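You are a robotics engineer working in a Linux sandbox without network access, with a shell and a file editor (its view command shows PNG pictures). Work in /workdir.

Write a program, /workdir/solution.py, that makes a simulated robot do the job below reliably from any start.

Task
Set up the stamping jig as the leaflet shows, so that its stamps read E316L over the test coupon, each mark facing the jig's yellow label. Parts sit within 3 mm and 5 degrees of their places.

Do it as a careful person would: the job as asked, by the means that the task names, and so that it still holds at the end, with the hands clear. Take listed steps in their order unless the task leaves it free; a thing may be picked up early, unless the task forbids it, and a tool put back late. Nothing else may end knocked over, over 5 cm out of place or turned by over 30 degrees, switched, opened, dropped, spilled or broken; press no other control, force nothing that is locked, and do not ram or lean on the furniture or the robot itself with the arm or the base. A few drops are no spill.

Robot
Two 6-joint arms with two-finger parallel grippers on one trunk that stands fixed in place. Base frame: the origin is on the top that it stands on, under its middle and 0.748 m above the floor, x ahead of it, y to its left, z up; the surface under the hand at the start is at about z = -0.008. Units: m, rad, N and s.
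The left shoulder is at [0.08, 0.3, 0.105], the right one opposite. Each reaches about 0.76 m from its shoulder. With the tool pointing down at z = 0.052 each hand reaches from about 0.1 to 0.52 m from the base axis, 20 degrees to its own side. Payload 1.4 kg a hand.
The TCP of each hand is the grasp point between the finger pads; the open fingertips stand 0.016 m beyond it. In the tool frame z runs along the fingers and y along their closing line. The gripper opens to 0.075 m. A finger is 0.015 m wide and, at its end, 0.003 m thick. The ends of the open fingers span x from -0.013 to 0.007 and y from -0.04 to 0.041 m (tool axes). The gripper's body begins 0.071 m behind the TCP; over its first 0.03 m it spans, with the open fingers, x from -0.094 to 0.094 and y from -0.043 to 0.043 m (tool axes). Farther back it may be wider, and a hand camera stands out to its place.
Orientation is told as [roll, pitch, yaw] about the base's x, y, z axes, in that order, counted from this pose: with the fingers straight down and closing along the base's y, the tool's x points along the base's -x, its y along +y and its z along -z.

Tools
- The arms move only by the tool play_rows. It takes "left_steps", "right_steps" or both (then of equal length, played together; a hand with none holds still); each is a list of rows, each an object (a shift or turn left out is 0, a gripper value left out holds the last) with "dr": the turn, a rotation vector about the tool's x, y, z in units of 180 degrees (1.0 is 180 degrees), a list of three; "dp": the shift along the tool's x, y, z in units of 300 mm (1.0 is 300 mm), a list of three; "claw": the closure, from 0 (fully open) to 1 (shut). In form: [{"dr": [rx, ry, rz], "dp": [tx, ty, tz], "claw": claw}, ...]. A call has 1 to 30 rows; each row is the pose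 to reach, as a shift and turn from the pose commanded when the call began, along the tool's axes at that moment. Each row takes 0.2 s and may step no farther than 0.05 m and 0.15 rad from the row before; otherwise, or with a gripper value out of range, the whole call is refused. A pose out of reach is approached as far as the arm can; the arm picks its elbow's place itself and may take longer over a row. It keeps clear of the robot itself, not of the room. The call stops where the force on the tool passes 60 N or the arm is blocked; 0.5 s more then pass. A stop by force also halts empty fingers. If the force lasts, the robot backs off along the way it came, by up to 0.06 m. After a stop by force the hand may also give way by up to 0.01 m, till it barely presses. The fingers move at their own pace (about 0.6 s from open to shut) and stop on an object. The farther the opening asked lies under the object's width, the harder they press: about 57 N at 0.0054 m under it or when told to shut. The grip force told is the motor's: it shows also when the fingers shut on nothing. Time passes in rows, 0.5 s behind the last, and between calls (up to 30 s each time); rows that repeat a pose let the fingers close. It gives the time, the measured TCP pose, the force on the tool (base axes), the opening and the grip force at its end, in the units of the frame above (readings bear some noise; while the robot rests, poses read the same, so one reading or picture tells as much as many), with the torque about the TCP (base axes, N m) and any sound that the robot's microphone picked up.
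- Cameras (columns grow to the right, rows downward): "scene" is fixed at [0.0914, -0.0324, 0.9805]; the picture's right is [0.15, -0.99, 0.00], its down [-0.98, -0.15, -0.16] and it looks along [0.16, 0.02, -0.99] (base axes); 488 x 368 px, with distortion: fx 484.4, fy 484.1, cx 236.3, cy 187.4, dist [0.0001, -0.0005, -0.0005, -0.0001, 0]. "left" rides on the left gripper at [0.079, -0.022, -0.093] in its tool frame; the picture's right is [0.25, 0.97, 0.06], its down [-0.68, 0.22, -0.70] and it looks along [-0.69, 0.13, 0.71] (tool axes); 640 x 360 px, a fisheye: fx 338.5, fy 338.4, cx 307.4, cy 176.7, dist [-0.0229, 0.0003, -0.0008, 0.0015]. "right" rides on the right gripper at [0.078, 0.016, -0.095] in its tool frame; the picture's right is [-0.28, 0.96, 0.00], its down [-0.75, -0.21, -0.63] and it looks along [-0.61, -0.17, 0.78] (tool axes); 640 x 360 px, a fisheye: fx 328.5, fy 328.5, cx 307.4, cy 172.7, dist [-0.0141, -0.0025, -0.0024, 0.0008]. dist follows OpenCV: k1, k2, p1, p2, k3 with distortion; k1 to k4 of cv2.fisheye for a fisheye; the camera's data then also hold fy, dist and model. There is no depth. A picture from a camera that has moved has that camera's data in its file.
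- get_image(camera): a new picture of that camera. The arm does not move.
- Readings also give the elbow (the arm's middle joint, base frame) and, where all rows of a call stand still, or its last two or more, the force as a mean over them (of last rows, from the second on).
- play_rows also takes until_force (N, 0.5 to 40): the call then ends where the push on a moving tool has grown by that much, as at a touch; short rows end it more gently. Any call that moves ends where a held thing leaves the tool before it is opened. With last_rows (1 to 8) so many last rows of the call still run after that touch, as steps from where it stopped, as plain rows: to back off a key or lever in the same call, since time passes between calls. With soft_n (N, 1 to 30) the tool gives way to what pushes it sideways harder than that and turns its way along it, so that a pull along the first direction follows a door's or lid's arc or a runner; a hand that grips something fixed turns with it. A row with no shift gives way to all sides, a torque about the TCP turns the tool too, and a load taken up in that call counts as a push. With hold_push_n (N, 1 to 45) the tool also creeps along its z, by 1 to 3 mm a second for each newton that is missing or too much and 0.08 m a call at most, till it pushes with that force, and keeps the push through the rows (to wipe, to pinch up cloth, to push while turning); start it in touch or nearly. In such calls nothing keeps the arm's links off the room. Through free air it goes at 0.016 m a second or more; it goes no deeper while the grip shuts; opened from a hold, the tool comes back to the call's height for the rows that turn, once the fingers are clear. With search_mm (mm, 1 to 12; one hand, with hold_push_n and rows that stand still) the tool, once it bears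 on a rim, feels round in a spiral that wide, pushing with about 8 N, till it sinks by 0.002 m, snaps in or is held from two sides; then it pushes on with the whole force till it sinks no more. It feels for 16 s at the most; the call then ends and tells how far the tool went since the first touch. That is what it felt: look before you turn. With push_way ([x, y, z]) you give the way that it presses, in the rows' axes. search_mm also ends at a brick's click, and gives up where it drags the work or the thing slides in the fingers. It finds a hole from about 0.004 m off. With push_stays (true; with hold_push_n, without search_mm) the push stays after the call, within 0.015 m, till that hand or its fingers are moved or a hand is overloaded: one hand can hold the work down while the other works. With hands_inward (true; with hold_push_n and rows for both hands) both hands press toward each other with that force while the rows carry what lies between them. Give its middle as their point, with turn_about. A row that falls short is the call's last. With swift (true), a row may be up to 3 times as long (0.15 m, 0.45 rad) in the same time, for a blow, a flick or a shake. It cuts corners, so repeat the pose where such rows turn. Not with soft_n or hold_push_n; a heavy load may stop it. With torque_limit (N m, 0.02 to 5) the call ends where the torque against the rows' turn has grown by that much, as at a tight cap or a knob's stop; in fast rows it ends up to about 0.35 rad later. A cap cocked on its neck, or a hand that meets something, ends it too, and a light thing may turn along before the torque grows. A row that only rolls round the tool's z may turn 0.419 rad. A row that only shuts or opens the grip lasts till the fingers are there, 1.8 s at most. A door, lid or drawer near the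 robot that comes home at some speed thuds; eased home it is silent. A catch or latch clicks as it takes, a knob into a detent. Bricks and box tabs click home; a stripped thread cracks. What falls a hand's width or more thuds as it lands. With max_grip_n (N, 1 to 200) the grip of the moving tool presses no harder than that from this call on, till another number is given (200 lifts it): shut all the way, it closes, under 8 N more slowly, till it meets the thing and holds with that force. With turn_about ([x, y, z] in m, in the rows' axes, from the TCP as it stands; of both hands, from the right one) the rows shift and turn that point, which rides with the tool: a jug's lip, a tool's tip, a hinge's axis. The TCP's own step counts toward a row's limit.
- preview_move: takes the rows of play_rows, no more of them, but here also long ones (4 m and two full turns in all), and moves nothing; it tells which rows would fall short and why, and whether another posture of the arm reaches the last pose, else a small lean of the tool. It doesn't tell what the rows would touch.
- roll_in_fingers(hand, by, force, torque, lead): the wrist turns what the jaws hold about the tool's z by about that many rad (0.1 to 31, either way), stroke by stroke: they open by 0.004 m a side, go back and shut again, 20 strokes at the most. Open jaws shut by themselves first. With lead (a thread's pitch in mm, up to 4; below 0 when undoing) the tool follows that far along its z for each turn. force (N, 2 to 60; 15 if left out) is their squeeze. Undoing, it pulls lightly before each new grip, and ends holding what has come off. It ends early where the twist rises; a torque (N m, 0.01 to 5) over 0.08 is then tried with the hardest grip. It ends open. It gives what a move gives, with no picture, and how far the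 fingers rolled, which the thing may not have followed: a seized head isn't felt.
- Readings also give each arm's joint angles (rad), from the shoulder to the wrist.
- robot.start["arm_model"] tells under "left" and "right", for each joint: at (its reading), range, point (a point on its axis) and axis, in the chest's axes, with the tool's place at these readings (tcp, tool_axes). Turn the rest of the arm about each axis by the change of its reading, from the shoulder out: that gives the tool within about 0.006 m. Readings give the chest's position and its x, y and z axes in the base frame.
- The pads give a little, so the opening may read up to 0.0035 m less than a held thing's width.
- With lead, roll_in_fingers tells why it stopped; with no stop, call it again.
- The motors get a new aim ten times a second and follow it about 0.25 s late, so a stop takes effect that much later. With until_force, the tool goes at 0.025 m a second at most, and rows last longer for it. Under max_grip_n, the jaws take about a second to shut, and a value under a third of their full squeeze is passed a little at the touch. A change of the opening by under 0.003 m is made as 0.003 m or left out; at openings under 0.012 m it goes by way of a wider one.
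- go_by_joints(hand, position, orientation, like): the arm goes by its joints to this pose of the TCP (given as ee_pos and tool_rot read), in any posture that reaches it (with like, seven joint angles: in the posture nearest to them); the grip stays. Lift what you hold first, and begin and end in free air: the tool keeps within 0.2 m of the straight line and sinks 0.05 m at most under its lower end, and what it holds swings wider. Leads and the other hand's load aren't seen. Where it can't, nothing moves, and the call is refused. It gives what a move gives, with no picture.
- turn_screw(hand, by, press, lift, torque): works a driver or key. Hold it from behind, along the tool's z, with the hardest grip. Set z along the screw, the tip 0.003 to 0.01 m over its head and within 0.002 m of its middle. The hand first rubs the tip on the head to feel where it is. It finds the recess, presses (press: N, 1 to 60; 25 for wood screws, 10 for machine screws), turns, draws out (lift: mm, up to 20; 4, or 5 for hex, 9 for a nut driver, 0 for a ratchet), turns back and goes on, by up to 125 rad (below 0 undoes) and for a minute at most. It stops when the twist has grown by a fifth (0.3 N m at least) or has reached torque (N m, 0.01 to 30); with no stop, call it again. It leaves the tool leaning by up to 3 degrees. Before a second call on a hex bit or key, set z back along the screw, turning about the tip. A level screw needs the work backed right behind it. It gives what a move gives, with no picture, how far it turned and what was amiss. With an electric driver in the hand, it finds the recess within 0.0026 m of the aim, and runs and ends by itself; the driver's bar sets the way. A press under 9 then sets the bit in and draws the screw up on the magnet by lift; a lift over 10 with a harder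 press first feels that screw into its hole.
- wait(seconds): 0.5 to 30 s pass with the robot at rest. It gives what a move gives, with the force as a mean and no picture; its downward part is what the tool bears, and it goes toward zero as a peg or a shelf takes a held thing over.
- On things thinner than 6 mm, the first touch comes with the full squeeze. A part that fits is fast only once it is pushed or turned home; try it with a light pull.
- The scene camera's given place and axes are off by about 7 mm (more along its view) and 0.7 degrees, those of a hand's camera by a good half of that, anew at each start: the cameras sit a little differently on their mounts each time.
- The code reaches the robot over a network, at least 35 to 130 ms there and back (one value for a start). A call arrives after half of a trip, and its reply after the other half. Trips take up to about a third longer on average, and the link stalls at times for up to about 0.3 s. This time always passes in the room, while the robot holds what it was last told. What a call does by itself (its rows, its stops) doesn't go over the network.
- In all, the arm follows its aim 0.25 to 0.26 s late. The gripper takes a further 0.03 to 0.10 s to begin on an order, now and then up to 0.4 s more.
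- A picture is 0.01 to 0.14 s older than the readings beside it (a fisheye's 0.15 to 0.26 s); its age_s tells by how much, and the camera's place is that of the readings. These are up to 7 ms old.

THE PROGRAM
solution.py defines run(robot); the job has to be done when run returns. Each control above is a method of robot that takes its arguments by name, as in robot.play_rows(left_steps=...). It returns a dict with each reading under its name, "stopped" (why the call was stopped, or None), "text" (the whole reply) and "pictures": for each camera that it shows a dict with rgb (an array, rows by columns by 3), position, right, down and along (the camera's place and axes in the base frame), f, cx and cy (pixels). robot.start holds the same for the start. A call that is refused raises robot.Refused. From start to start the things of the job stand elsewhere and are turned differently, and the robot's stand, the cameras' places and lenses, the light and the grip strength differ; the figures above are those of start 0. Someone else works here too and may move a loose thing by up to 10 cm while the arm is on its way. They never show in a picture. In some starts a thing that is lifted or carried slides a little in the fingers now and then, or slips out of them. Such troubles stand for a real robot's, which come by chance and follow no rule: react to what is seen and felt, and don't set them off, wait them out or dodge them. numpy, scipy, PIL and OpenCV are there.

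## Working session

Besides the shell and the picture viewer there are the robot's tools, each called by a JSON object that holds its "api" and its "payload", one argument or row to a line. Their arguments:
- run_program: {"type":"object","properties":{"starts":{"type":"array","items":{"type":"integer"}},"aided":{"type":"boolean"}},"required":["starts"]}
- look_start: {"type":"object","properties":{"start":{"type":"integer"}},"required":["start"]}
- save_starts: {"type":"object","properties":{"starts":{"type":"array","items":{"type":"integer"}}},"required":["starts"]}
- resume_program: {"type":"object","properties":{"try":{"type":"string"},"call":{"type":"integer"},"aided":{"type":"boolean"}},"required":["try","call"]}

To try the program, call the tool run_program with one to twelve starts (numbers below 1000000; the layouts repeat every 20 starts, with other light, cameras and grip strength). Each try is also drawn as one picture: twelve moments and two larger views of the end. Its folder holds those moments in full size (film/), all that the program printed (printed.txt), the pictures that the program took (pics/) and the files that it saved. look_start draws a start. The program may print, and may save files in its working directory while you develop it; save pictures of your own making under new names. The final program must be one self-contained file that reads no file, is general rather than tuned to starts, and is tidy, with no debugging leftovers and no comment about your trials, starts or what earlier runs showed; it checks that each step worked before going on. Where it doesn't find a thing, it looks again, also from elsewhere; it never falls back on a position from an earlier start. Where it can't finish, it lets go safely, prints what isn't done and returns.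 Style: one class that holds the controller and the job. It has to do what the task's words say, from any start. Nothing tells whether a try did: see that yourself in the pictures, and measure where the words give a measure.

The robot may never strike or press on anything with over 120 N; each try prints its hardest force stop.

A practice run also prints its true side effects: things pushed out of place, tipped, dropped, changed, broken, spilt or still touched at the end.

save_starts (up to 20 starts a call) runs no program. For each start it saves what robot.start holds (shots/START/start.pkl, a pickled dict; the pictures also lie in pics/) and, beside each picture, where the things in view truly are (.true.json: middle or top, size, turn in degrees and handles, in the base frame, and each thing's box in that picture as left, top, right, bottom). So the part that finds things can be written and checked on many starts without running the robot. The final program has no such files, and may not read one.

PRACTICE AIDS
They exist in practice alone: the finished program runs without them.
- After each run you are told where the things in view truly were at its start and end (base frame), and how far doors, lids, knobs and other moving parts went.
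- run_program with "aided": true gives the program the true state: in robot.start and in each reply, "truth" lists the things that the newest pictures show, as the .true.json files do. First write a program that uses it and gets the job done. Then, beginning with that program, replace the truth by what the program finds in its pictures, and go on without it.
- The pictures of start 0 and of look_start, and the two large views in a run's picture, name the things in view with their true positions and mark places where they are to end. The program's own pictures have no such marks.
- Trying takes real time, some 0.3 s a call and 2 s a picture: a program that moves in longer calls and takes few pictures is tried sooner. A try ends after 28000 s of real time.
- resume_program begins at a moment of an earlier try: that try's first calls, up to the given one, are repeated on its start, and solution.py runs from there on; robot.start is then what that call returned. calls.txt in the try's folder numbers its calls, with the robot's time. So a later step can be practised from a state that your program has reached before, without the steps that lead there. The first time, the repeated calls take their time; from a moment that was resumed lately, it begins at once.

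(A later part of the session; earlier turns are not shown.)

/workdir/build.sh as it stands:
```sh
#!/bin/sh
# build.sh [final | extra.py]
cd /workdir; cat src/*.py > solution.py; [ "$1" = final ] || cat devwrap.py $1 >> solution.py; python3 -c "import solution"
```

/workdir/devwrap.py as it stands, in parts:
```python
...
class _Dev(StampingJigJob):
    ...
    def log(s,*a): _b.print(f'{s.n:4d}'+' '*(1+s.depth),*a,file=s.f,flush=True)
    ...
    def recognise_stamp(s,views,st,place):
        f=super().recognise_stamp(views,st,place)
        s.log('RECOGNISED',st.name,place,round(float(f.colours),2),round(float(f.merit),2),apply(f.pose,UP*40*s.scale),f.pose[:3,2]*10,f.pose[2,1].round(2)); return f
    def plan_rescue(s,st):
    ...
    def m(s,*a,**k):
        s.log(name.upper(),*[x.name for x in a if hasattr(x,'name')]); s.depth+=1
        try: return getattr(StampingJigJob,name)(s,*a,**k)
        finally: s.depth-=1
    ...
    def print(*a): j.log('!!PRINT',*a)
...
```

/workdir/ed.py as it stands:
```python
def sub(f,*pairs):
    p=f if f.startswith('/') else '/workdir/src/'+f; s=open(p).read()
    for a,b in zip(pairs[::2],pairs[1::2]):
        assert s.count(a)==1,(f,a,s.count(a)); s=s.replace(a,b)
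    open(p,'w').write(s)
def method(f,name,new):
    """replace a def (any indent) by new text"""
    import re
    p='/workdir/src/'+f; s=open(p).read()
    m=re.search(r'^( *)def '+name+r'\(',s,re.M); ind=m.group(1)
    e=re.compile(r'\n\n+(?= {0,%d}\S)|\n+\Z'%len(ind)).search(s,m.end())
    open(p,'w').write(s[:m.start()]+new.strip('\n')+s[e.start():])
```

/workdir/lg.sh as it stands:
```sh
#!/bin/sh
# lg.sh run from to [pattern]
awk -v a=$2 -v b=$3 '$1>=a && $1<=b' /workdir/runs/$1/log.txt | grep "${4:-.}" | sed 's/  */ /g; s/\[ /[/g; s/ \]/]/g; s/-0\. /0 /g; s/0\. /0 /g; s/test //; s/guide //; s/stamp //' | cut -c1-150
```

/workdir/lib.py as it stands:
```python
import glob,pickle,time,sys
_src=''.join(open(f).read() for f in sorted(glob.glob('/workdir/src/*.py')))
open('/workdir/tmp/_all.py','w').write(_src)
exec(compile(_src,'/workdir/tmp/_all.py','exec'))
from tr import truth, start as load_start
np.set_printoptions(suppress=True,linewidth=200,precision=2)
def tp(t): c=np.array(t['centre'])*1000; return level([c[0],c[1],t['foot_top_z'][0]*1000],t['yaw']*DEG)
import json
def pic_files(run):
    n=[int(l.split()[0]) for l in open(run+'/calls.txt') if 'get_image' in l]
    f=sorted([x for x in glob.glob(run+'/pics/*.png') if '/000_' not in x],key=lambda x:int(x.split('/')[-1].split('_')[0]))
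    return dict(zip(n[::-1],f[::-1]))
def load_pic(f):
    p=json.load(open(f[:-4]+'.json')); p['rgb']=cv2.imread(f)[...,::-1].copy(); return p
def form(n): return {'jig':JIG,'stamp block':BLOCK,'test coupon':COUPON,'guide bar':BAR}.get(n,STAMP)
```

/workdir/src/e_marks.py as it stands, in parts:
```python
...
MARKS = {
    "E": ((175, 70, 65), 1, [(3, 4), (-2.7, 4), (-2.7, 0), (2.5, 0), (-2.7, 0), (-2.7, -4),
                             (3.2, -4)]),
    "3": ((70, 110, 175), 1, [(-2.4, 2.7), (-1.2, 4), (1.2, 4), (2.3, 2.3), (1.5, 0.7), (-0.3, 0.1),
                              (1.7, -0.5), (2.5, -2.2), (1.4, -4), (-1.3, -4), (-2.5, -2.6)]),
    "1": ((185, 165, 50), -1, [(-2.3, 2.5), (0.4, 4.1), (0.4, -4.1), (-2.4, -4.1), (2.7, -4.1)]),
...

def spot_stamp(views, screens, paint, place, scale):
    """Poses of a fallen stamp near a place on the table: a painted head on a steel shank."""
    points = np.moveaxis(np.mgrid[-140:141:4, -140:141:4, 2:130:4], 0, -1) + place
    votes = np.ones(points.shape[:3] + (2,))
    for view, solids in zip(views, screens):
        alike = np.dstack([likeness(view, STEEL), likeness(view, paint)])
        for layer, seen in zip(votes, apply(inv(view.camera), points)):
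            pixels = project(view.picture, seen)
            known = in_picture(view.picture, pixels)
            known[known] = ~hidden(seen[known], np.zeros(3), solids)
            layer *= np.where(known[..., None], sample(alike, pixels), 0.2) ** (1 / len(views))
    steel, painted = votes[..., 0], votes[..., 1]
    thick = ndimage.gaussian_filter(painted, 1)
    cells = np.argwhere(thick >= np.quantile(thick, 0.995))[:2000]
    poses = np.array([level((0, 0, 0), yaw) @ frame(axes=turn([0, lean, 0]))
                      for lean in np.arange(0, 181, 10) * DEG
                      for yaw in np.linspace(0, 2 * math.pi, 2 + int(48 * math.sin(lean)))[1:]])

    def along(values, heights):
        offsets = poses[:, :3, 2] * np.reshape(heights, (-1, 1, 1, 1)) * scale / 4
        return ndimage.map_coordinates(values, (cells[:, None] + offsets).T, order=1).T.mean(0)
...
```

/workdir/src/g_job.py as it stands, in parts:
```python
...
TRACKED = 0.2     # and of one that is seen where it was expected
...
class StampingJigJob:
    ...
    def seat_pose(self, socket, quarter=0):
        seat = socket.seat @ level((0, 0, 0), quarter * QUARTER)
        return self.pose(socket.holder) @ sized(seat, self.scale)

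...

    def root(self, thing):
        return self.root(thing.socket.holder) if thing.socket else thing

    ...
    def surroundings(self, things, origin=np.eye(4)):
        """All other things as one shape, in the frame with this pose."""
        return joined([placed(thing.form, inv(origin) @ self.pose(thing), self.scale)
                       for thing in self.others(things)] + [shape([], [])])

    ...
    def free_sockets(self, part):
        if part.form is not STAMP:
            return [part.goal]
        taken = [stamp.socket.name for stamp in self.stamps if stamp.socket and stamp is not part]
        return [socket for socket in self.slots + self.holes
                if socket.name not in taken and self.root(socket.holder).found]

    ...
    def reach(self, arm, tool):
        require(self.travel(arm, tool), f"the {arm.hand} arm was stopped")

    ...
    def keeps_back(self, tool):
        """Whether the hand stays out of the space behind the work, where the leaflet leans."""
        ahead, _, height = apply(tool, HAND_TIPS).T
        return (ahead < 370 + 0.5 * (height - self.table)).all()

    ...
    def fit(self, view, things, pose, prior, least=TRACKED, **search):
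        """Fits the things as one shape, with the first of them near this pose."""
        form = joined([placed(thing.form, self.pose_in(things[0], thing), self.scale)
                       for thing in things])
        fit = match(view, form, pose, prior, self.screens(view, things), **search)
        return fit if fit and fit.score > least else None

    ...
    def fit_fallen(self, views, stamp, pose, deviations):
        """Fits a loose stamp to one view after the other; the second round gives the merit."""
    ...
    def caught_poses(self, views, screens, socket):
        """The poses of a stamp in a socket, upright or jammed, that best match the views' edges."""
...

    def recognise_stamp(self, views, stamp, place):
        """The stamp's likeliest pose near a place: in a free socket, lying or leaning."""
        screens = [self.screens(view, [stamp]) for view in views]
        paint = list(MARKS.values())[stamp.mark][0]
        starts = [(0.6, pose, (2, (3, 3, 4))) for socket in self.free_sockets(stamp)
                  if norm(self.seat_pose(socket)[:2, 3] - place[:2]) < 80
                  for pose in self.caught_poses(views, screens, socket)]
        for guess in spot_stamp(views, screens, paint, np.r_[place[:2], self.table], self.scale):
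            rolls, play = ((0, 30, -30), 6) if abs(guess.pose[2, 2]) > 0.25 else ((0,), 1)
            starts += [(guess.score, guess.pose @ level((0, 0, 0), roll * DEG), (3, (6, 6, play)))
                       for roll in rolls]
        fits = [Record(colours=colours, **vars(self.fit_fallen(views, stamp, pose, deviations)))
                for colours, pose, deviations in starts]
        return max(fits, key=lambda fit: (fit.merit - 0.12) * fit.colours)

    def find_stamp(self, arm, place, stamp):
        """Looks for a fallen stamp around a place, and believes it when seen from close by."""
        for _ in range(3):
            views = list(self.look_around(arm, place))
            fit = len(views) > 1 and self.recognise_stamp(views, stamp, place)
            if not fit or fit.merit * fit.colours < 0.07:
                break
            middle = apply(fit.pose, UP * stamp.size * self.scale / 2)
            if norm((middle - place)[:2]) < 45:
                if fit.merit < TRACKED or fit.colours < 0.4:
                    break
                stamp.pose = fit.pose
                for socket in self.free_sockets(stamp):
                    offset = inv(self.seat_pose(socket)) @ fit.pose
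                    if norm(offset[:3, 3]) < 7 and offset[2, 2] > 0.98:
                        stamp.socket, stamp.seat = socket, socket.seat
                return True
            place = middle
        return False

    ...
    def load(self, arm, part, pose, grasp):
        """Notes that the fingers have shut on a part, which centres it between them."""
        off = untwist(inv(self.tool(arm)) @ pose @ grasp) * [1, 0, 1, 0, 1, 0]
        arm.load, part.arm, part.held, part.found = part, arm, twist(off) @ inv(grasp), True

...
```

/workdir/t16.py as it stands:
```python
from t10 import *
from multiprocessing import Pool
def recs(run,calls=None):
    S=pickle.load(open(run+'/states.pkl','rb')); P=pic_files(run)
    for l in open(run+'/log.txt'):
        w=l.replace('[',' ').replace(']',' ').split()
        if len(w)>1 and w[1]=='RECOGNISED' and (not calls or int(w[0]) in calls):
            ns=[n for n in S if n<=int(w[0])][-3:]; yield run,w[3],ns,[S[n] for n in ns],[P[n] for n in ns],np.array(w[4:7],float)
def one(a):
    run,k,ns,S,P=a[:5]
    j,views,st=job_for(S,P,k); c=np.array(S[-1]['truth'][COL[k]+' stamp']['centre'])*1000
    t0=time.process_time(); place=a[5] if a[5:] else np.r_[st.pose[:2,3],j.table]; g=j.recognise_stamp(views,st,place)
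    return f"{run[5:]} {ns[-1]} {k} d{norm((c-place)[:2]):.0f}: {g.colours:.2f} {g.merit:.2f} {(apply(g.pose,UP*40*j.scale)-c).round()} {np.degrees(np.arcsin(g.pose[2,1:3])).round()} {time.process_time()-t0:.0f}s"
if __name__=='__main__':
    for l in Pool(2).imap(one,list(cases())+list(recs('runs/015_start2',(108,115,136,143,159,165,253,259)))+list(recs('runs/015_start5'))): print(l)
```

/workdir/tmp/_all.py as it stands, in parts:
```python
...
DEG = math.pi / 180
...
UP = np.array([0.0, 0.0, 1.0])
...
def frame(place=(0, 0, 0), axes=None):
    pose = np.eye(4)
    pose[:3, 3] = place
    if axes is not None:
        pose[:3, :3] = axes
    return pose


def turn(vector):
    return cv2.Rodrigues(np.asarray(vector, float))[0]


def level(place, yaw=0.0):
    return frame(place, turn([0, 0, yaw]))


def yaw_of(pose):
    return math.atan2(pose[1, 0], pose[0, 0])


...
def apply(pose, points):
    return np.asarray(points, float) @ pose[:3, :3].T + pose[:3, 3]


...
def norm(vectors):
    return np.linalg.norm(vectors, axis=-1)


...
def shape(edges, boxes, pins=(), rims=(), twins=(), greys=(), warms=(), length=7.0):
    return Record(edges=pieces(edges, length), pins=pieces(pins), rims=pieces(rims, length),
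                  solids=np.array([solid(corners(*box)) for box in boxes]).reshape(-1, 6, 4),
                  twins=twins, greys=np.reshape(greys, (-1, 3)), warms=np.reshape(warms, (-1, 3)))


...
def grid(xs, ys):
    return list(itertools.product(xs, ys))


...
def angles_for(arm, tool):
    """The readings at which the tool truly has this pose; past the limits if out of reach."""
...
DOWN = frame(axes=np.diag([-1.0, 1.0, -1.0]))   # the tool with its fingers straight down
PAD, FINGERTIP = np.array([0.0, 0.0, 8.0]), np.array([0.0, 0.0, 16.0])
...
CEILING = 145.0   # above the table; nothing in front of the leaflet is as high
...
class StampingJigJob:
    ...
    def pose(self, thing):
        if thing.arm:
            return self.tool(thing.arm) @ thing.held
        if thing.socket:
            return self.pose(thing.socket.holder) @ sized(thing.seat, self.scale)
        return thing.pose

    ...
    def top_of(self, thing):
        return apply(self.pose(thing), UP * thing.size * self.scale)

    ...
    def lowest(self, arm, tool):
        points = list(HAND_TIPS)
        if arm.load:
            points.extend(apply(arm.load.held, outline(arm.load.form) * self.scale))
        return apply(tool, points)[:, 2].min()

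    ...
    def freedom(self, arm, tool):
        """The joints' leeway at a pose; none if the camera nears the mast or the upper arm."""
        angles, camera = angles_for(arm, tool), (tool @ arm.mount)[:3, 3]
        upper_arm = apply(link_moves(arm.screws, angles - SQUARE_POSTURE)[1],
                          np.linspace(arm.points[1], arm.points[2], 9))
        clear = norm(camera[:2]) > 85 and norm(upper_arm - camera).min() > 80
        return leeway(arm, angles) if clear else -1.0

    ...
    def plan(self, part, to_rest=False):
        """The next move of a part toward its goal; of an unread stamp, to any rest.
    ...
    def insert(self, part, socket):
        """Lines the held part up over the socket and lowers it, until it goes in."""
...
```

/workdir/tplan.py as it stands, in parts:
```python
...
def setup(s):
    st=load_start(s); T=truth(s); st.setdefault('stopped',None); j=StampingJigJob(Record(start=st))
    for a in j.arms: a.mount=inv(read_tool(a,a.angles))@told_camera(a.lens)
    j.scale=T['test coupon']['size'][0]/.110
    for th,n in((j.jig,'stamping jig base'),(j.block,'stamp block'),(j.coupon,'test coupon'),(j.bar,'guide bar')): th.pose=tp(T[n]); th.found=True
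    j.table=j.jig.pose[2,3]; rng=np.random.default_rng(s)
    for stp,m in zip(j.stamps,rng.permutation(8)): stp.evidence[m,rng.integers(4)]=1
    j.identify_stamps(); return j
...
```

```bash
cd /workdir && cat > tmp/q.py <<'E'
import sys; sys.path.insert(0,'/workdir')
from tplan import *
j=setup(5); p=j.coupon; m=j.plan(p); arm=m.arm; T=j.pose(p)@m.grasp
print(arm.hand,j.top_of(p),yaw_of(T@DOWN)/DEG,m.cost,arm.points[0],angles_for(arm,T),arm.limits.T)
point=j.top_of(p); eye=arm.mount[:3,3]; ray=FINGERTIP+[12,0,0]-eye; outward=np.cross(point-arm.points[0],UP)
for lean in range(-44,45,8):
    row=[]
    for yaw in range(-180,180,30):
        axes=turn(outward/norm(outward)*lean*DEG)@turn(UP*yaw*DEG)
        tool=frame(point,axes)@DOWN@frame(-eye); missing=j.table+CEILING-j.lowest(arm,tool); tool=tool@frame(ray*missing/(tool[2,:3]@ray))
        a=angles_for(arm,tool); lw=np.minimum(a-arm.limits[:,0],arm.limits[:,1]-a)
        row.append(f'{lw.argmin()}:{lw.min():5.2f}{"c" if j.freedom(arm,tool)==-1 else " "}')
    print(lean,*row)
E
python3 tmp/q.py
```

```text
left [190.   285.    29.64] -74.00000000000001 1.3283958408481755 [ 60.  300.   64.3] [ 0.3  -0.47  2.52  1.08  1.57 -1.  ] [[-2.58 -1.54  0.6  -1.54  0.03 -2.06]
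 [ 3.02  2.06  3.05  1.54  3.11  2.06]]
-44 5:-1.03  3:-0.99  3:-0.74  3:-0.52  3:-0.45  3:-0.44  3:-0.42  3:-0.47  3:-0.51  3:-0.75  3:-0.98  3:-0.92 
-36 5:-1.02  3:-0.73  3:-0.49  3:-0.39  3:-0.33  3:-0.30  3:-0.29  3:-0.32  3:-0.38  3:-0.49  3:-0.74  3:-0.94 
-28 5:-1.02  5:-0.55  3:-0.34  3:-0.29  3:-0.25  3:-0.22  3:-0.22  3:-0.24  3:-0.27  3:-0.33  3:-0.42  5:-0.70 
-20 5:-1.03  5:-0.55  3:-0.24  3:-0.21  3:-0.18  3:-0.16  3:-0.16  3:-0.17  3:-0.19  3:-0.22  3:-0.25  5:-0.69 
-12 5:-1.03  5:-0.55  3:-0.15  3:-0.15  3:-0.14  3:-0.12  3:-0.12  3:-0.12  3:-0.12  3:-0.13  5:-0.21  5:-0.67 
-4 5:-1.04  5:-0.56  3:-0.09  3:-0.10  3:-0.11  3:-0.11c 3:-0.10c 3:-0.08  3:-0.07  3:-0.07  5:-0.20  5:-0.66 
4 5:-1.06  5:-0.58  5:-0.09  3:-0.08  3:-0.11  3:-0.12c 3:-0.10c 3:-0.08  3:-0.05  3:-0.02  5:-0.20  5:-0.65 
12 5:-1.07  5:-0.64  5:-0.19  3:-0.08  3:-0.13  3:-0.16c 3:-0.15  3:-0.10  3:-0.04  3: 0.00  5:-0.20  5:-0.62 
20 5:-0.97  5:-0.82  5:-0.54  5:-0.51  5:-0.88  5:-0.82  3:-0.56  3:-0.33  3:-0.11  3:-0.00  5:-0.23  5:-0.57 
28 3:-0.18  3:-0.35  3:-0.46  3:-0.51  3:-0.52  5:-0.76  5:-0.98  5:-0.98  5:-0.86  5:-0.94  5:-0.62  5:-0.13 
36 3:-0.58  3:-0.55  3:-0.52  3:-0.48  3:-0.45  5:-0.75  5:-1.06  5:-0.77  3:-0.51  3:-0.58  3:-0.63  3:-0.61c
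44 3:-0.52c 3:-0.50  3:-0.46  3:-0.43  3:-0.52  3:-1.08  3:-1.09  5:-0.70  3:-0.47  3:-0.52  3:-0.55  3:-0.55c
```

```bash
cd /workdir && cat > tmp/e.py <<'E'
import sys; sys.path.insert(0,'/workdir')
from ed import *
method('g_job.py','look_pose','''
    def look_pose(self, arm, point, yaw):
        """A pose above everything from which the point shows under the fingers, beside a load.

        Where the arm can't do that, it aims a little nearer to the middle of its reach.
        """
        eye = arm.mount[:3, 3]
        ray = FINGERTIP + [12, math.copysign(30, eye[1]) if arm.load else 0, 0] - eye
        outward = (point - arm.points[0]) * [1, 1, 0]
        way = outward / norm(outward)
        turns = sorted(grid(range(-180, 180, 15), range(-28, 45, 4)),
                       key=lambda pair: abs(pair[0]) + max(2 * pair[1], -4 * pair[1]))
        for share, (swing, lean) in itertools.product((0, 0.2, 0.4), turns):
            axes = turn(np.cross(way, UP) * lean * DEG) @ turn(UP * (yaw + swing * DEG))
            tool = frame(point + share * (300 * way - outward), axes) @ DOWN @ frame(-eye)
            missing = self.table + CEILING - self.lowest(arm, tool)
            tool = tool @ frame(ray * missing / (tool[2, :3] @ ray))
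            if self.keeps_back(tool) and self.freedom(arm, tool) > 0.05:
                return tool
        return None
''')
E
python3 tmp/e.py && ./build.sh && time python3 t15.py $(seq 0 19) | tr '|' '\n' | cut -c1-200; python3 tplan.py $(seq 0 19)
```

```text
0 look [188, 256, 247, 252, 251, 241, 209, 184, 214, 215, 157, 162, 148, 257, 167, 160, 229, 206, 160, 206] grasp 95 any 72 
 1 look [135, 209, 202, 209, 210, 209, 155, 162, 218, 213, 121, 134, 123, 194, 125, 129, 152, 238, 214, 237] grasp 55 any 47 
 2 look [213, 221, 239, 208, 250, 231, 153, 136, 137, 121, 174, 192, 159, 250, 175, 107, 107, 102, 158, 147, 87] grasp 46 any 25 
 3 look [167, 165, 186, 165, 204, 207, 146, 232, 240, 211, 192, 202, 175, 237, 177, 257, 192, 211, 197, 178, 275, 281, 192, 197] grasp 108 any 118 
 4 look [191, 252, 242, 234, 230, 247, 220, 201, 241, 243, 170, 174, 163, 263, 181, 205, 181, 252, 254, 264] grasp 108 any 120 
 5 look [214, 274, 271, 275, 303, 285, 222, 176, 206, 204, 177, 196, 175, 265, 177, 222, 161, 227, 246, 216] grasp 79 any 89 
 6 look [254, 262, 232, 223, 237, 228, 153, 183, 181, 90, 238, 196, 213, 235, 213, 204, 165, 208, 146, 161] grasp 86 any 39 
 7 look [155, 177, 189, 159, 189, 176, 115, 134, 158, 170, 149, 163, 143, 247, 156, 122, 122, 94, 160, 179, 111] grasp 66 any 37 
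 8 look [190, 199, 226, 181, 195, 194, 138, 177, 201, 193, 184, 198, 184, 270, 195, 219, 161, 147, 147, 219] grasp 100 any 71 
 9 look [156, 207, 218, 205, 210, 216, 179, 197, 230, 226, 209, 204, 223, 273, 203, 176, 193, 251, 225, 167] grasp 119 any 88 
 10 look [160, 197, 197, 181, 207, 199, 158, 193, 224, 221, 156, 162, 152, 228, 160, 185, 249, 240, 248, 256] grasp 84 any 95 
 11 look [119, 176, 174, 171, 183, 200, 174, 195, 238, 231, 134, 144, 126, 204, 134, 181, 239, 159, 181, 176, 242] grasp 67 any 96 
 12 look [164, 209, 205, 200, 216, 227, 204, 194, 226, 222, 161, 164, 155, 236, 132, 183, 180, 231, 214, 176, 254] grasp 71 any 112 
 13 look [200, 227, 244, 217, 241, 244, 194, 180, 207, 208, 221, 234, 206, 297, 226, 156, 174, 239, 239, 257] grasp 126 any 99 
 14 look [223, 297, 286, 293, 286, 282, 259, 202, 248, 237, 204, 198, 217, 259, 209, 243, 203, 188, 256, 238] grasp 143 any 113 
 15 look [187, 243, 237, 231, 257, 266, 210, 187, 222, 220, 137, 144, 130, 231, 115, 256, 167, 187, 231, 137] grasp 65 any 102 
 16 look [149, 197, 192, 181, 220, 231, 197, 206, 231, 222, 159, 154, 129, 224, 168, 234, 184, 230, 255, 196, 167] grasp 85 any 103 
 17 look [187, 202, 221, 188, 219, 199, 140, 158, 178, 171, 186, 204, 182, 260, 190, 143, 198, 130, 196, 195] grasp 98 any 59 
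 18 look [179, 180, 207, 179, 212, 203, 119, 153, 154, 133, 175, 192, 159, 250, 171, 163, 131, 83, 143, 85, 203, 93, 163] grasp 57 any 29 
 19 look [115, 174, 183, 177, 185, 170, 119, 181, 233, 173, 112, 113, 77, 139, 74, 134, 199, 188, 189, 148] grasp 60 any 39 
 
0 nl:1 rl:3 3r:2 6r:2 1r:3* Er:3 Lr:4 1
1 nl:1 rl:3 1r:2 6r:4* 3r:4 Er:4 Lr:4 1
2 nl:1 rl:3 Lr>s5:5 Lr:3 Er:3 1r:3 6l:5* 3r:4* 3
3 nl:1 rl:3 1r>s2:5 6r>s6:6 Er>s7:8 Ll:3 El:6 3r>s4:5 1l:3 6r:4* 3l:4* 8
4 nl:1 rl:3 Lr:3 6r:4 1r:3 3r:3 Er:3 1
5 nl:1 rl:3 3r:4 Er:3* 6r:4 Ll:5* 1r:4* 1
6 nl:1 rl:3 6l:2 Ll:3* 1l:2* 3l:3* El:2* 2
7 nl:1 rl:3 Lr>s4:5 Lr:3 6r:4 1r:4 Er:2 3r:3* 3
8 nl:2 rl:4 Er:3 3r:4 1r:5 Lr:2 6r:3* 1
9 nl:1 rl:3 Er:3 3r:4 1r:4 6r:3* Lr:4 1
10 nl:1 rl:3 Er:5 3l:4 1r:4 Lr:4 6r:4* 1
11 nl:1 rl:3 1r>s5:5 6l:3 Lr:5 1r:4 Er:3 3r:4 3
12 nl:1 rl:3 1r>s4:5 Lr:3 6r:5 1l:4 Er:7 3r:8 3
13 nl:1 rl:3 Lr:6 3r:5 1r:5 6r:6 El:4 1
14 nl:1 rl:3 Er:2 3r:3 1r:2* 6r:2* Lr:2* 1
15 nl:1 rl:3 El:4 3r:5 1l:4 6r:4 Ll:4 2
16 nl:1 rl:3 6r>s3:6 El:3 Ll:4 6l:5 1l:7 3l:4 3
17 nl:1 rl:3 6r:3 Lr:4* 1r:3 Er:3 3r:3* 2
18 nl:1 rl:3 Er>s2:5 Lr>s3:5 6r>s7:5 Lr:3 6r:4 1l:5 3l:6 Er:5 8
19 nl:1 rl:3 Lr:2 3r:2 Er:2* 1r:2* 6r:4* 2
real	0m54.484s
user	0m54.448s
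sys	0m0.041s
```

```bash
cd /workdir && cat > tmp/e.py <<'E'
import sys; sys.path.insert(0,'/workdir')
from ed import *
sub('e_marks.py','''def spot_stamp(views, screens, paint, place, scale):
    """Poses of a fallen stamp near a place on the table: a painted head on a steel shank."""
    points = np.moveaxis(np.mgrid[-140:141:4, -140:141:4, 2:130:4], 0, -1) + place
    votes = np.ones(points.shape[:3] + (2,))
''','''def colour_votes(views, screens, paint, points):
    """For rows of points in the room, how clearly all views show steel there, and this paint."""
    votes = np.ones(points.shape[:-1] + (2,))
''','''    steel, painted = votes[..., 0], votes[..., 1]
''','''    return votes[..., 0], votes[..., 1]


def spot_stamp(views, screens, paint, place, scale):
    """Poses of a fallen stamp near a place on the table: a painted head on a steel shank."""
    points = np.moveaxis(np.mgrid[-140:141:4, -140:141:4, 2:130:4], 0, -1) + place
    steel, painted = colour_votes(views, screens, paint, points)
''')
method('g_job.py','recognise_stamp','''
    def recognise_stamp(self, views, stamp, place):
        """The stamp's likeliest pose near a place: in a free socket, lying or leaning."""
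        def is_possible(fit):
            middle, faces = self.middle_of(stamp, fit.pose), self.surroundings([stamp]).solids
            return (faces @ np.r_[middle, 1]).max(1).min(initial=middle[2] - self.table) > 2

        screens = [self.screens(view, [stamp]) for view in views]
        paint = list(MARKS.values())[stamp.mark][0]
        caught = [pose for socket in self.free_sockets(stamp)
                  if norm(self.seat_pose(socket)[:2, 3] - place[:2]) < 80
                  for pose in self.caught_poses(views, screens, socket)]
        heads = [apply(pose, np.outer(range(44, 77, 8), UP) * self.scale) for pose in caught]
        painted = colour_votes(views, screens, paint, np.reshape(heads, (-1, 5, 3)))[1]
        starts = [(votes.mean(), pose, (2, (3, 3, 4))) for votes, pose in zip(painted, caught)]
        for guess in spot_stamp(views, screens, paint, np.r_[place[:2], self.table], self.scale):
            rolls, play = ((0, 30, -30), 6) if abs(guess.pose[2, 2]) > 0.25 else ((0,), 1)
            starts += [(guess.score, guess.pose @ level((0, 0, 0), roll * DEG), (3, (6, 6, play)))
                       for roll in rolls]
        fits = [Record(colours=colours, **vars(self.fit_fallen(views, stamp, pose, deviations)))
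                for colours, pose, deviations in starts]
        return max(filter(is_possible, fits), key=lambda fit: (fit.merit - 0.12) * fit.colours,
                   default=None)
''')
sub('g_job.py','''    def root(self, thing):''','''    def middle_of(self, thing, pose):
        return apply(pose, UP * thing.size * self.scale / 2)

    def root(self, thing):''','''middle = apply(fit.pose, UP * stamp.size * self.scale / 2)
            if norm''','''middle = self.middle_of(stamp, fit.pose)
            if norm''')
sub('/workdir/devwrap.py',"        s.log('RECOGNISED'","        f and s.log('RECOGNISED'")
E
python3 tmp/e.py && ./build.sh && time python3 t16.py
```

```text
012_start0 82 3 d60: 0.79 0.37 [ 6.  0. -4.] [ 1. -2.] 4s
012_start0 104 E d46: 0.57 0.25 [ 4. -4. -6.] [-0.  0.] 5s
012_start0 126 L d95: 0.66 0.41 [ 7. -1. -5.] [ 3. -1.] 4s
012_start0 149 6 d88: 0.73 0.33 [ 3. -3. -4.] [ 1. -1.] 6s
012_start0 172 1 d40: 0.71 0.30 [ 7.  1. -4.] [-1.  2.] 6s
012_start12 82 6 d72: 0.82 0.33 [ 3.  1. -2.] [ 1. -2.] 5s
012_start12 105 1 d43: 0.66 0.31 [ 2.  4. -0.] [ 1. -2.] 4s
012_start12 126 E d72: 0.54 0.24 [ 3.  5. -1.] [  8. -51.] 4s
012_start12 148 L d98: 0.53 0.29 [6. 8. 3.] [ 1. -2.] 7s
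012_start12 171 3 d103: 0.32 0.20 [-11.  12.  24.] [ -8. -54.] 6s
012_start2 80 3 d62: 0.51 0.47 [ 3. -1.  3.] [-0. -1.] 4s
012_start2 103 6 d48: 0.50 0.38 [ 3. -4. -1.] [ 0. -0.] 4s
012_start2 126 E d68: 0.44 0.37 [ 2. -4.  2.] [ 0. -2.] 5s
012_start2 148 1 d137: 0.23 0.15 [ 10. -24.  41.] [-21. -56.] 3s
012_start2 171 L d95: 0.48 0.21 [110. -29.  43.] [ 11. -56.] 6s
012_start5 81 L d91: 0.80 0.35 [ 9.  1. -1.] [0. 2.] 4s
012_start5 104 3 d141: 0.37 0.39 [ 7.  1. -2.] [1. 0.] 4s
012_start5 127 E d116: 0.01 0.10 [140.  75.  52.] [-28.  47.] 6s
012_start5 149 1 d109: 0.37 0.28 [ 1. -1. 22.] [26. 34.] 4s
012_start5 170 6 d112: 0.74 0.38 [9. 1. 2.] [ 1. -2.] 5s
015_start2 108 1 d10: 0.47 0.41 [ 3. -4. -1.] [-13.  72.] 5s
015_start2 115 1 d64: 0.46 0.41 [ 2. -3. -1.] [-13.  72.] 5s
015_start2 136 1 d182: 0.29 0.29 [ 20. 240. -20.] [ 31. -16.] 4s
015_start2 143 1 d190: 0.28 0.17 [ -2. 307.  43.] [19. 39.] 4s
015_start2 159 1 d411: 0.39 0.15 [ 91. 366. -22.] [ 5. 72.] 9s
015_start2 165 1 d458: 0.37 0.26 [ 83. 448. -17.] [-5. 81.] 8s
015_start2 253 1 d328: 0.39 0.21 [ 88. 406. -19.] [ 3. 76.] 5s
015_start2 259 1 d269: 0.40 0.17 [ 92. 350. -21.] [-3. 82.] 4s
015_start5 73 L d51: 0.73 0.33 [11. -6. -1.] [0. 1.] 6s
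real	1m19.344s
user	2m26.585s
sys	0m2.774s
```

```bash
cd /workdir && cat > tmp/e.py <<'E'
import sys; sys.path.insert(0,'/workdir')
from ed import *
sub('g_job.py','if fit.merit < TRACKED or fit.colours < 0.4:','if fit.merit < TRACKED or fit.merit * fit.colours < 0.115:')
E
python3 tmp/e.py && ./build.sh && cp -r src tmp/src_v3
```

```text
(no output)
```

{"api": "run_program", "payload": {
  "starts": [0,3,5,18],
  "aided": true
}}

```text
start 0: the program ran to its end; ended at 771 s after 351 calls; force stops 0; side effects: none; picture: runs/016_start0/film.png
truly, at the start (base frame, m): stamping jig base middle [0.247, 0.008, 0.023], turned -7.0 degrees; test coupon middle [0.223, 0.258, 0.014], turned 99.0 degrees; guide bar middle [0.314, 0.25, 0.021], turned -85.0 degrees; green stamp middle [0.277, -0.173, 0.034], turned 81.0 degrees; white stamp middle [0.27, -0.215, 0.034], turned 81.0 degrees; blue stamp middle [0.337, -0.226, 0.034], turned 81.0 degrees; yellow stamp middle [0.291, -0.087, 0.034], turned 81.0 degrees; red stamp middle [0.351, -0.141, 0.034], turned 81.0 degrees; pink stamp middle [0.344, -0.184, 0.034], turned -99.0 degrees; turntable base middle [0.45, 0.416, 0.039], turned -112.0 degrees; guide board middle [0.274, 0.234, 0.001], turned -90.0 degrees; stamp block middle [0.314, -0.157, 0.006], turned -99.0 degrees; purple stamp middle [0.284, -0.13, 0.034], turned -99.0 degrees; orange stamp middle [0.358, -0.098, 0.034], turned -99.0 degrees; leaflet middle [0.557, 0.108, 0.125], turned -82.0 degrees; blanket middle [0.227, 0.623, 0.014], its own corners [[0.146, 0.607, -0.005], [0.258, 0.561, -0.007], [0.326, 0.544, -0.007], [0.267, 0.719, -0.007]], 18% lying open
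truly, at the end (base frame, m): stamping jig base middle [0.247, 0.008, 0.023], turned -7.0 degrees; test coupon middle [0.247, 0.007, 0.024], turned 173.0 degrees; guide bar middle [0.247, 0.008, 0.039], turned -7.0 degrees; green stamp middle [0.266, 0.006, 0.067], turned -6.0 degrees; white stamp middle [0.285, 0.004, 0.067], turned -7.0 degrees; blue stamp middle [0.228, 0.01, 0.067], turned -6.0 degrees; yellow stamp middle [0.247, 0.008, 0.067], turned -5.0 degrees; red stamp middle [0.208, 0.012, 0.067], turned -5.0 degrees; guide board middle [0.274, 0.234, 0.001], turned -90.0 degrees; blanket middle [0.227, 0.623, 0.014], its own corners [[0.146, 0.607, -0.005], [0.258, 0.561, -0.007], [0.326, 0.544, -0.007], [0.267, 0.719, -0.007]], 18% lying open; pink stamp middle [0.344, -0.184, 0.034], turned -99.0 degrees; turntable base middle [0.45, 0.416, 0.039], turned -112.0 degrees; stamp block middle [0.314, -0.157, 0.006], turned -99.0 degrees; purple stamp middle [0.284, -0.13, 0.034], turned -99.0 degrees; orange stamp middle [0.358, -0.098, 0.034], turned -99.0 degrees; leaflet middle [0.557, 0.108, 0.125], turned -82.0 degrees

start 3: the program ran to its end; ended at 1116 s after 485 calls; force stops 0; side effects: none; picture: runs/016_start3/film.png
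truly, at the start (base frame, m): stamping jig base middle [0.336, 0.101, 0.031], turned -104.0 degrees; test coupon middle [0.255, 0.346, 0.024], turned 83.0 degrees; guide bar middle [0.317, 0.332, 0.029], turned -81.0 degrees; green stamp middle [0.231, -0.028, 0.043], turned 82.0 degrees; white stamp middle [0.218, -0.121, 0.043], turned -5.0 degrees; blue stamp middle [0.211, -0.167, 0.043], turned 172.0 degrees; yellow stamp middle [0.296, -0.084, 0.043], turned 82.0 degrees; red stamp middle [0.283, -0.177, 0.043], turned 83.0 degrees; guide board middle [0.282, 0.334, 0.008], turned -107.0 degrees; pink stamp middle [0.29, -0.131, 0.043], turned -98.0 degrees; turntable base middle [0.507, 0.461, 0.045], turned -145.0 degrees; stamp block middle [0.257, -0.102, 0.013], turned -98.0 degrees; leaflet middle [0.577, 0.091, 0.13], turned -92.0 degrees; orange stamp middle [0.303, -0.038, 0.043], turned -98.0 degrees; purple stamp middle [0.224, -0.074, 0.043], turned -98.0 degrees; blanket middle [0.388, 0.709, 0.019], its own corners [[0.306, 0.716, 0.0], [0.401, 0.642, -0.002], [0.463, 0.607, -0.002], [0.452, 0.791, -0.002]], 18% lying open
truly, at the end (base frame, m): stamping jig base middle [0.336, 0.101, 0.031], turned -104.0 degrees; test coupon middle [0.336, 0.1, 0.031], turned -103.0 degrees; guide bar middle [0.336, 0.101, 0.048], turned -104.0 degrees; green stamp middle [0.331, 0.081, 0.078], turned -104.0 degrees; white stamp middle [0.326, 0.06, 0.078], turned -105.0 degrees; blue stamp middle [0.341, 0.121, 0.078], turned -105.0 degrees; yellow stamp middle [0.336, 0.101, 0.078], turned -104.0 degrees; red stamp middle [0.346, 0.141, 0.078], turned -105.0 degrees; guide board middle [0.282, 0.334, 0.008], turned -107.0 degrees; pink stamp middle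 [0.29, -0.131, 0.043], turned -98.0 degrees; stamp block middle [0.257, -0.102, 0.013], turned -98.0 degrees; turntable base middle [0.507, 0.461, 0.045], turned -145.0 degrees; purple stamp middle [0.224, -0.074, 0.043], turned -98.0 degrees; blanket middle [0.388, 0.709, 0.019], its own corners [[0.306, 0.716, 0.0], [0.401, 0.642, -0.002], [0.463, 0.607, -0.002], [0.452, 0.791, -0.002]], 18% lying open; orange stamp middle [0.302, -0.038, 0.043], turned -98.0 degrees

start 5: the program ran to its end; ended at 792 s after 348 calls; force stops 0; side effects: none; picture: runs/016_start5/film.png
truly, at the start (base frame, m): stamping jig base middle [0.203, 0.07, 0.034], turned 9.0 degrees; test coupon middle [0.19, 0.285, 0.025], turned 106.0 degrees; guide bar middle [0.291, 0.279, 0.026], turned -52.0 degrees; green stamp middle [0.263, -0.09, 0.046], turned 99.0 degrees; white stamp middle [0.36, -0.22, 0.046], turned 99.0 degrees; blue stamp middle [0.344, -0.125, 0.046], turned 99.0 degrees; yellow stamp middle [0.278, -0.185, 0.046], turned 99.0 degrees; red stamp middle [0.286, -0.232, 0.046], turned 99.0 degrees; pink stamp middle [0.352, -0.173, 0.046], turned -81.0 degrees; stamp block middle [0.311, -0.155, 0.016], turned -81.0 degrees; turntable base middle [0.381, 0.457, 0.045], turned -100.0 degrees; guide board middle [0.231, 0.283, 0.009], turned -92.0 degrees; purple stamp middle [0.271, -0.138, 0.046], turned -81.0 degrees; orange stamp middle [0.336, -0.078, 0.046], turned -81.0 degrees; leaflet middle [0.557, 0.089, 0.132], turned -85.0 degrees; blanket middle [0.2, 0.663, 0.021], its own corners [[0.119, 0.646, 0.003], [0.233, 0.602, 0.0], [0.301, 0.587, 0.001], [0.238, 0.76, 0.0]], 18% lying open
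truly, at the end (base frame, m): stamping jig base middle [0.203, 0.07, 0.034], turned 9.0 degrees; test coupon middle [0.204, 0.071, 0.035], turned -171.0 degrees; guide bar middle [0.203, 0.07, 0.052], turned -172.0 degrees; green stamp middle [0.224, 0.073, 0.083], turned 8.0 degrees; white stamp middle [0.245, 0.076, 0.083], turned 8.0 degrees; blue stamp middle [0.182, 0.067, 0.083], turned 9.0 degrees; yellow stamp middle [0.203, 0.07, 0.083], turned 8.0 degrees; red stamp middle [0.161, 0.064, 0.083], turned 8.0 degrees; guide board middle [0.231, 0.283, 0.009], turned -92.0 degrees; turntable base middle [0.381, 0.457, 0.045], turned -100.0 degrees; pink stamp middle [0.352, -0.173, 0.046], turned -81.0 degrees; purple stamp middle [0.27, -0.138, 0.046], turned -81.0 degrees; stamp block middle [0.311, -0.155, 0.016], turned -81.0 degrees; blanket middle [0.2, 0.663, 0.021], its own corners [[0.119, 0.646, 0.003], [0.233, 0.602, 0.0], [0.301, 0.587, 0.001], [0.238, 0.76, 0.0]], 18% lying open; orange stamp middle [0.336, -0.078, 0.046], turned -81.0 degrees

start 18: the program crashed; ended at 2010 s after 763 calls; force stops 0; side effects: none; picture: runs/016_start18/film.png
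truly, at the start (base frame, m): stamping jig base middle [0.304, 0.059, 0.029], turned -43.0 degrees; test coupon middle [0.269, 0.279, 0.021], turned -139.0 degrees; guide bar middle [0.364, 0.249, 0.029], turned 100.0 degrees; green stamp middle [0.322, -0.119, 0.041], turned 94.0 degrees; white stamp middle [0.256, -0.168, 0.041], turned 94.0 degrees; blue stamp middle [0.26, -0.212, 0.041], turned 94.0 degrees; yellow stamp middle [0.328, -0.207, 0.041], turned 94.0 degrees; red stamp middle [0.25, -0.08, 0.041], turned 94.0 degrees; guide board middle [0.313, 0.269, 0.008], turned -93.0 degrees; pink stamp middle [0.325, -0.163, 0.041], turned -86.0 degrees; stamp block middle [0.289, -0.144, 0.012], turned -86.0 degrees; turntable base middle [0.541, 0.43, 0.041], turned -113.0 degrees; purple stamp middle [0.253, -0.124, 0.041], turned -86.0 degrees; orange stamp middle [0.319, -0.075, 0.041], turned -86.0 degrees; leaflet middle [0.55, 0.003, 0.13], turned -105.0 degrees; blanket middle [0.341, 0.673, 0.019], its own corners [[0.259, 0.672, 0.001], [0.361, 0.607, -0.002], [0.425, 0.578, -0.001], [0.398, 0.76, -0.002]], 18% lying open
truly, at the end (base frame, m): stamping jig base middle [0.304, 0.059, 0.029], turned -43.0 degrees; test coupon middle [0.305, 0.059, 0.03], turned 137.0 degrees; guide bar middle [0.304, 0.059, 0.046], turned 138.0 degrees; green stamp middle [0.319, 0.046, 0.074], turned -42.0 degrees; white stamp middle [0.333, 0.033, 0.074], turned -42.0 degrees; blue stamp middle [0.26, -0.211, 0.041], turned -86.0 degrees; yellow stamp middle [0.304, 0.059, 0.074], turned -42.0 degrees; red stamp middle [0.118, 0.168, 0.004], turned -44.0 degrees; purple stamp middle [0.253, -0.124, 0.041], turned -86.0 degrees; pink stamp middle [0.325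, -0.163, 0.041], turned -86.0 degrees; stamp block middle [0.289, -0.144, 0.012], turned -86.0 degrees; orange stamp middle [0.319, -0.075, 0.041], turned -86.0 degrees; guide board middle [0.313, 0.269, 0.008], turned -93.0 degrees; blanket middle [0.341, 0.673, 0.019], its own corners [[0.259, 0.672, 0.001], [0.361, 0.607, -0.002], [0.425, 0.578, -0.001], [0.398, 0.76, -0.002]], 18% lying open; turntable base middle [0.541, 0.43, 0.041], turned -113.0 degrees; leaflet middle [0.55, 0.003, 0.13], turned -105.0 degrees
call cap
```

```bash
cd /workdir; for r in 0 3 5; do echo == $r; ./lg.sh 016_start$r 0 999 '!!\|BLOCK\|?'; done; echo; ./lg.sh 016_start18 0 999 '!!\|BLOCK\|?\|PICK\|PUT\|HAND\|TAKE\|RECOGNISED\|meeting\|rescue\|LOCATE\|INSPECT'
```

```text
== 0
 82 LOWER BLOCKED coupon [0.2 0.6 11.4 0 0.6 0.] -> [2.3 -0.6 5.3 -0.6 -0.2 -0.1] F 3.2
 245 ?load [0.16, 0.19] [0 0 0 0 0 -0.] foot [0 0 0.] open 10.8
== 3
 75 LOWER BLOCKED coupon [-0.6 -0.2 12.1 -0.5 0.3 -0.1] -> [-3.8 1.1 7.5 0.3 1.1 -0.1] F 3.8
 80 LOWER BLOCKED coupon [0 -0.6 14.5 0.3 -0.1 0.3] -> [-1.7 0.3 9.5 0.8 0.4 0.3] F 2.7
 87 LOWER BLOCKED coupon [-0.2 -0.6 12.5 -0.5 0.4 -0.1] -> [-2.9 1.4 8.5 0.4 1.1 -0.1] F 4.3
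 160 !!see jig 0.51 0.54 [21.1 -69.3 0.9 -0.1 7.4 179.7]
 160 !!PRINT Trying again: the jig is not where it was.
 223 !!STOP play_rows 0]]
 401 !!see jig 0.41 0.41 [2.3 2.6 5.3 -1.3 -2.5 179.5]
 401 !!PRINT Trying again: the jig is not where it was.
== 5
 101 !!STOP play_rows stopped in row 7 (left hand): the held thing left the tool; the commanded pose is now the measured one
 101 !!PRINT Trying again: the bar has slipped out of the fingers.
 241 !!see jig 0.44 0.45 [0 0 0 -0.3 0.1 -0.]
 241 !!PRINT Trying again: the jig is not where it was.

 6 LOCATE jig
 29 LOCATE block
 42 LOCATE bar
 49 LOCATE coupon
 53 PICK coupon
 65 PUT coupon pocket
 75 LOWER BLOCKED coupon [0.5 0.5 13.8 -0.1 0.2 -0.1] -> [4.7 0.7 9. 0 -0.9 -0.1] F 4.8
 88 PICK bar
 101 PUT bar pins
 132 PICK 1
 146 PUT 1 slot 0
 167 PICK 3
 179 PUT 3 slot 4
 194 PICK L
 206 PUT L slot 5
 231 PICK L
 245 PUT L hole 4
 246 !!STOP play_rows stopped in row 6 (right hand): the held thing left the tool; the commanded pose is now the measured one
 246 !!PRINT Trying again: the L has slipped out of the fingers.
 246 LOCATE L
 256 RECOGNISED L [249.1 -170 17.6] 0.71 0.36 [254.3 -166.1 36.7] [0 0 10.] 0.0
 256 INSPECT
 263 PICK L
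 275 PUT L hole 4
 296 PICK 6
 309 PUT 6 hole 3
 325 PICK 1
 340 PUT 1 hole 2
 357 PICK E
 373 PUT E hole 0
 377 !!see jig 0.36 0.37 [8.5 0.8 11.3 0.7 0.9 -178.8]
 377 !!PRINT Trying again: the jig is not where it was.
 377 LOCATE jig
 378 !!STOP play_rows stopped in row 30 (left hand): the held thing left the tool; the commanded pose is now the measured one
 378 !!SOUND heard: thud
 378 !!PRINT Trying again: the E has slipped out of the fingers.
 378 LOCATE jig
 387 LOCATE E
 393 RECOGNISED E [203.1 169.7 17.6] 0.47 0.29 [108.4 171.9 1.5] [-6.8 -7.3 -0.2] -0.0
 399 RECOGNISED E [108.4 171.9 1.5] 0.79 0.43 [95.9 157.5 23.2] [-7.3 -5. 4.7] 0.37
 399 rescue ('left', 3.0, array([-1. , 0 , -0.3, 29.]))
 399 PICK E
 408 !!STOP play_rows 0]]
 408 !!PRINT Trying again: the left arm was stopped.
 408 rescue ('left', 3.2, array([1. , 0 , -0.3, 29.]))
 408 PICK E
 420 !!STOP play_rows 0]]
 420 !!PRINT Trying again: the left arm was stopped.
 420 rescue ('left', 2.8, array([0.9, 0 , -0.5, 32.7]))
 420 PICK E
 421 !!STOP play_rows 0]]
 432 !!STOP play_rows 0]]
 432 !!PRINT Trying again: the left arm was stopped.
 432 PICK E
 433 !!STOP play_rows 0]]
 433 !!REFUSED go_by_joints it found no way there; nothing moved
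 434 !!STOP play_rows 0]]
 434 !!PRINT Trying again: the E can't be looked at.
 434 PICK E
 435 !!STOP play_rows 0]]
 435 !!REFUSED go_by_joints it found no way there; nothing moved
 436 !!STOP play_rows 0]]
 436 !!PRINT Trying again: the E can't be looked at.
 436 rescue ('left', 1.7, array([-0.9, 0 , -0.5, 18.9]))
 436 PICK E
 437 !!STOP play_rows 0]]
 437 !!REFUSED go_by_joints it found no way there; nothing moved
 438 !!STOP play_rows 0]]
 438 !!PRINT Trying again: the E can't be looked at.
 438 rescue ('left', 4.0, array([-1. , 0 , -0.3, 29.]))
 438 PICK E
 439 !!STOP play_rows 0]]
 439 !!REFUSED go_by_joints it found no way there; nothing moved
 440 !!STOP play_rows 0]]
 440 !!PRINT Trying again: the E can't be looked at.
 440 rescue ('left', 4.8, array([-1. , 0 , 0 , 25.7]))
 440 PICK E
 441 !!STOP play_rows 0]]
 441 !!REFUSED go_by_joints it found no way there; nothing moved
 442 !!STOP play_rows 0]]
 442 !!PRINT Trying again: the E can't be looked at.
 442 rescue ('left', 4.8, array([1. , 0 , 0 , 25.7]))
 442 PICK E
 443 !!STOP play_rows 0]]
 443 !!REFUSED go_by_joints it found no way there; nothing moved
 444 !!STOP play_rows 0]]
 444 !!PRINT Trying again: the E can't be looked at.
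 444 rescue ('left', 4.2, array([1. , 0 , -0.3, 29.]))
 444 PICK E
 445 !!STOP play_rows 0]]
 445 !!REFUSED go_by_joints it found no way there; nothing moved
 446 !!STOP play_rows 0]]
 446 !!PRINT Trying again: the E can't be looked at.
 446 rescue ('left', 3.9, array([0.9, 0 , -0.5, 32.7]))
 446 PICK E
 447 !!STOP play_rows 0]]
 447 !!REFUSED go_by_joints it found no way there; nothing moved
 448 !!STOP play_rows 0]]
 448 !!PRINT Trying again: the E can't be looked at.
 448 rescue ('left', 2.6, array([1. , 0 , -0.3, 56.7]))
 448 PICK E
 449 !!STOP play_rows 0]]
 449 !!REFUSED go_by_joints it found no way there; nothing moved
 450 !!STOP play_rows 0]]
 450 !!PRINT Trying again: the E can't be looked at.
 450 rescue ('left', 3.2, array([-0.9, 0 , -0.5, 18.9]))
 450 PICK E
 451 !!STOP play_rows 0]]
 451 !!REFUSED go_by_joints it found no way there; nothing moved
 452 !!STOP play_rows 0]]
 452 !!PRINT Trying again: the E can't be looked at.
 452 rescue ('left', 6.3, array([-1. , 0 , 0 , 25.7]))
 452 PICK E
 453 !!STOP play_rows 0]]
 453 !!REFUSED go_by_joints it found no way there; nothing moved
 454 !!STOP play_rows 0]]
 454 !!PRINT Trying again: the E can't be looked at.
 454 rescue ('left', 6.3, array([1. , 0 , 0 , 25.7]))
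 454 PICK E
 455 !!STOP play_rows 0]]
 455 !!REFUSED go_by_joints it found no way there; nothing moved
 456 !!STOP play_rows 0]]
 456 !!PRINT Trying again: the E can't be looked at.
 456 rescue ('left', 4.7, array([-1. , 0 , 0 , 53.4]))
 456 PICK E
 457 !!STOP play_rows 0]]
 457 !!REFUSED go_by_joints it found no way there; nothing moved
 493 !!PRINT Trying again: the E was missed.
 493 LOCATE E
 502 RECOGNISED E [123. 177. 17.6] 0.23 0.1 [-17. 37. 32.8] [0 0 10.] 0.0
 509 RECOGNISED E [190 150 17.6] 0.56 0.4 [108.7 170.6 1.2] [-6.9 -7.2 -0.2] -0.01
 515 RECOGNISED E [108.7 170.6 1.2] 0.23 0.1 [-31.3 30.6 32.8] [0 0 10.] 0.0
 521 RECOGNISED E [190 300 17.6] 0.23 0.14 [67.6 366.5 45.5] [1.6 2.9 9.4] -0.17
 528 RECOGNISED E [190 0 17.6] 0.31 0.2 [110.8 136.7 27.] [-5.2 0.9 -8.5] 0.26
 535 RECOGNISED E [330 150 17.6] 0.22 0.1 [437.1 78. 95.2] [5. 0 8.7] 0.0
 542 RECOGNISED E [330 300 17.6] 0.23 0.15 [222.6 164. 73.3] [-0.8 1.4 9.9] 0.15
 558 RECOGNISED E [190 -150 17.6] 0.12 0.15 [253.2 -188.7 52.5] [0.7 -6.4 7.7] 0.04
 565 RECOGNISED E [330 -150 17.6] 0.11 0.17 [250.1 -143.3 52.5] [-0.5 6.8 7.3] 0.0
 572 RECOGNISED E [190 -300 17.6] 0.23 0.1 [50 -440 32.8] [0 0 10.] 0.0
 578 !!PRINT Trying again: the E was not found.
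 578 LOCATE jig
 586 LOCATE block
 592 LOCATE E
 601 RECOGNISED E [123. 177. 17.6] 0.23 0.1 [-17. 37. 32.8] [0 0 10.] 0.0
 608 RECOGNISED E [190 150 17.6] 0.57 0.41 [108.8 170.5 2.] [-6.9 -7.2 -0.2] -0.01
 614 RECOGNISED E [108.8 170.5 2.] 0.23 0.1 [-31.2 30.5 32.8] [0 0 10.] 0.0
 620 RECOGNISED E [190 300 17.6] 0.23 0.14 [55.4 368.8 48.7] [-0.6 1.8 9.8] 0.03
 627 RECOGNISED E [190 0 17.6] 0.31 0.2 [111.9 135. 29.8] [-5.6 0.3 -8.3] 0.33
 641 RECOGNISED E [330 300 17.6] 0.23 0.14 [233.6 164.2 49.] [-0.5 -0.2 -10.] 0.01
 657 RECOGNISED E [190 -150 17.6] 0.12 0.17 [255.7 -186.8 51.] [0.4 -6.4 7.7] 0.0
 664 RECOGNISED E [330 -150 17.6] 0.15 0.16 [251. -142. 47.4] [-0.6 6.6 7.5] -0.02
 671 RECOGNISED E [190 -300 17.6] 0.23 0.1 [50 -440 32.8] [0 0 10.] 0.0
 677 !!PRINT Trying again: the E was not found.
 677 LOCATE jig
 685 LOCATE block
 691 LOCATE E
 700 RECOGNISED E [123. 177. 17.6] 0.23 0.1 [-17. 37. 32.8] [0 0 10.] 0.0
 707 RECOGNISED E [190 150 17.6] 0.55 0.38 [108.3 170.9 1.8] [-6.9 -7.2 -0.2] -0.01
 713 RECOGNISED E [108.3 170.9 1.8] 0.23 0.1 [-31.7 30.9 32.8] [0 0 10.] 0.0
 719 RECOGNISED E [190 300 17.6] 0.23 0.14 [65.3 365.2 53.2] [0.6 3.7 9.3] 0.2
 726 RECOGNISED E [190 0 17.6] 0.31 0.19 [102.6 142.7 26.5] [-5.6 0.3 -8.3] -0.3
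 740 RECOGNISED E [330 300 17.6] 0.23 0.17 [217.5 162.7 81.2] [-1.4 0.6 9.9] 0.02
```

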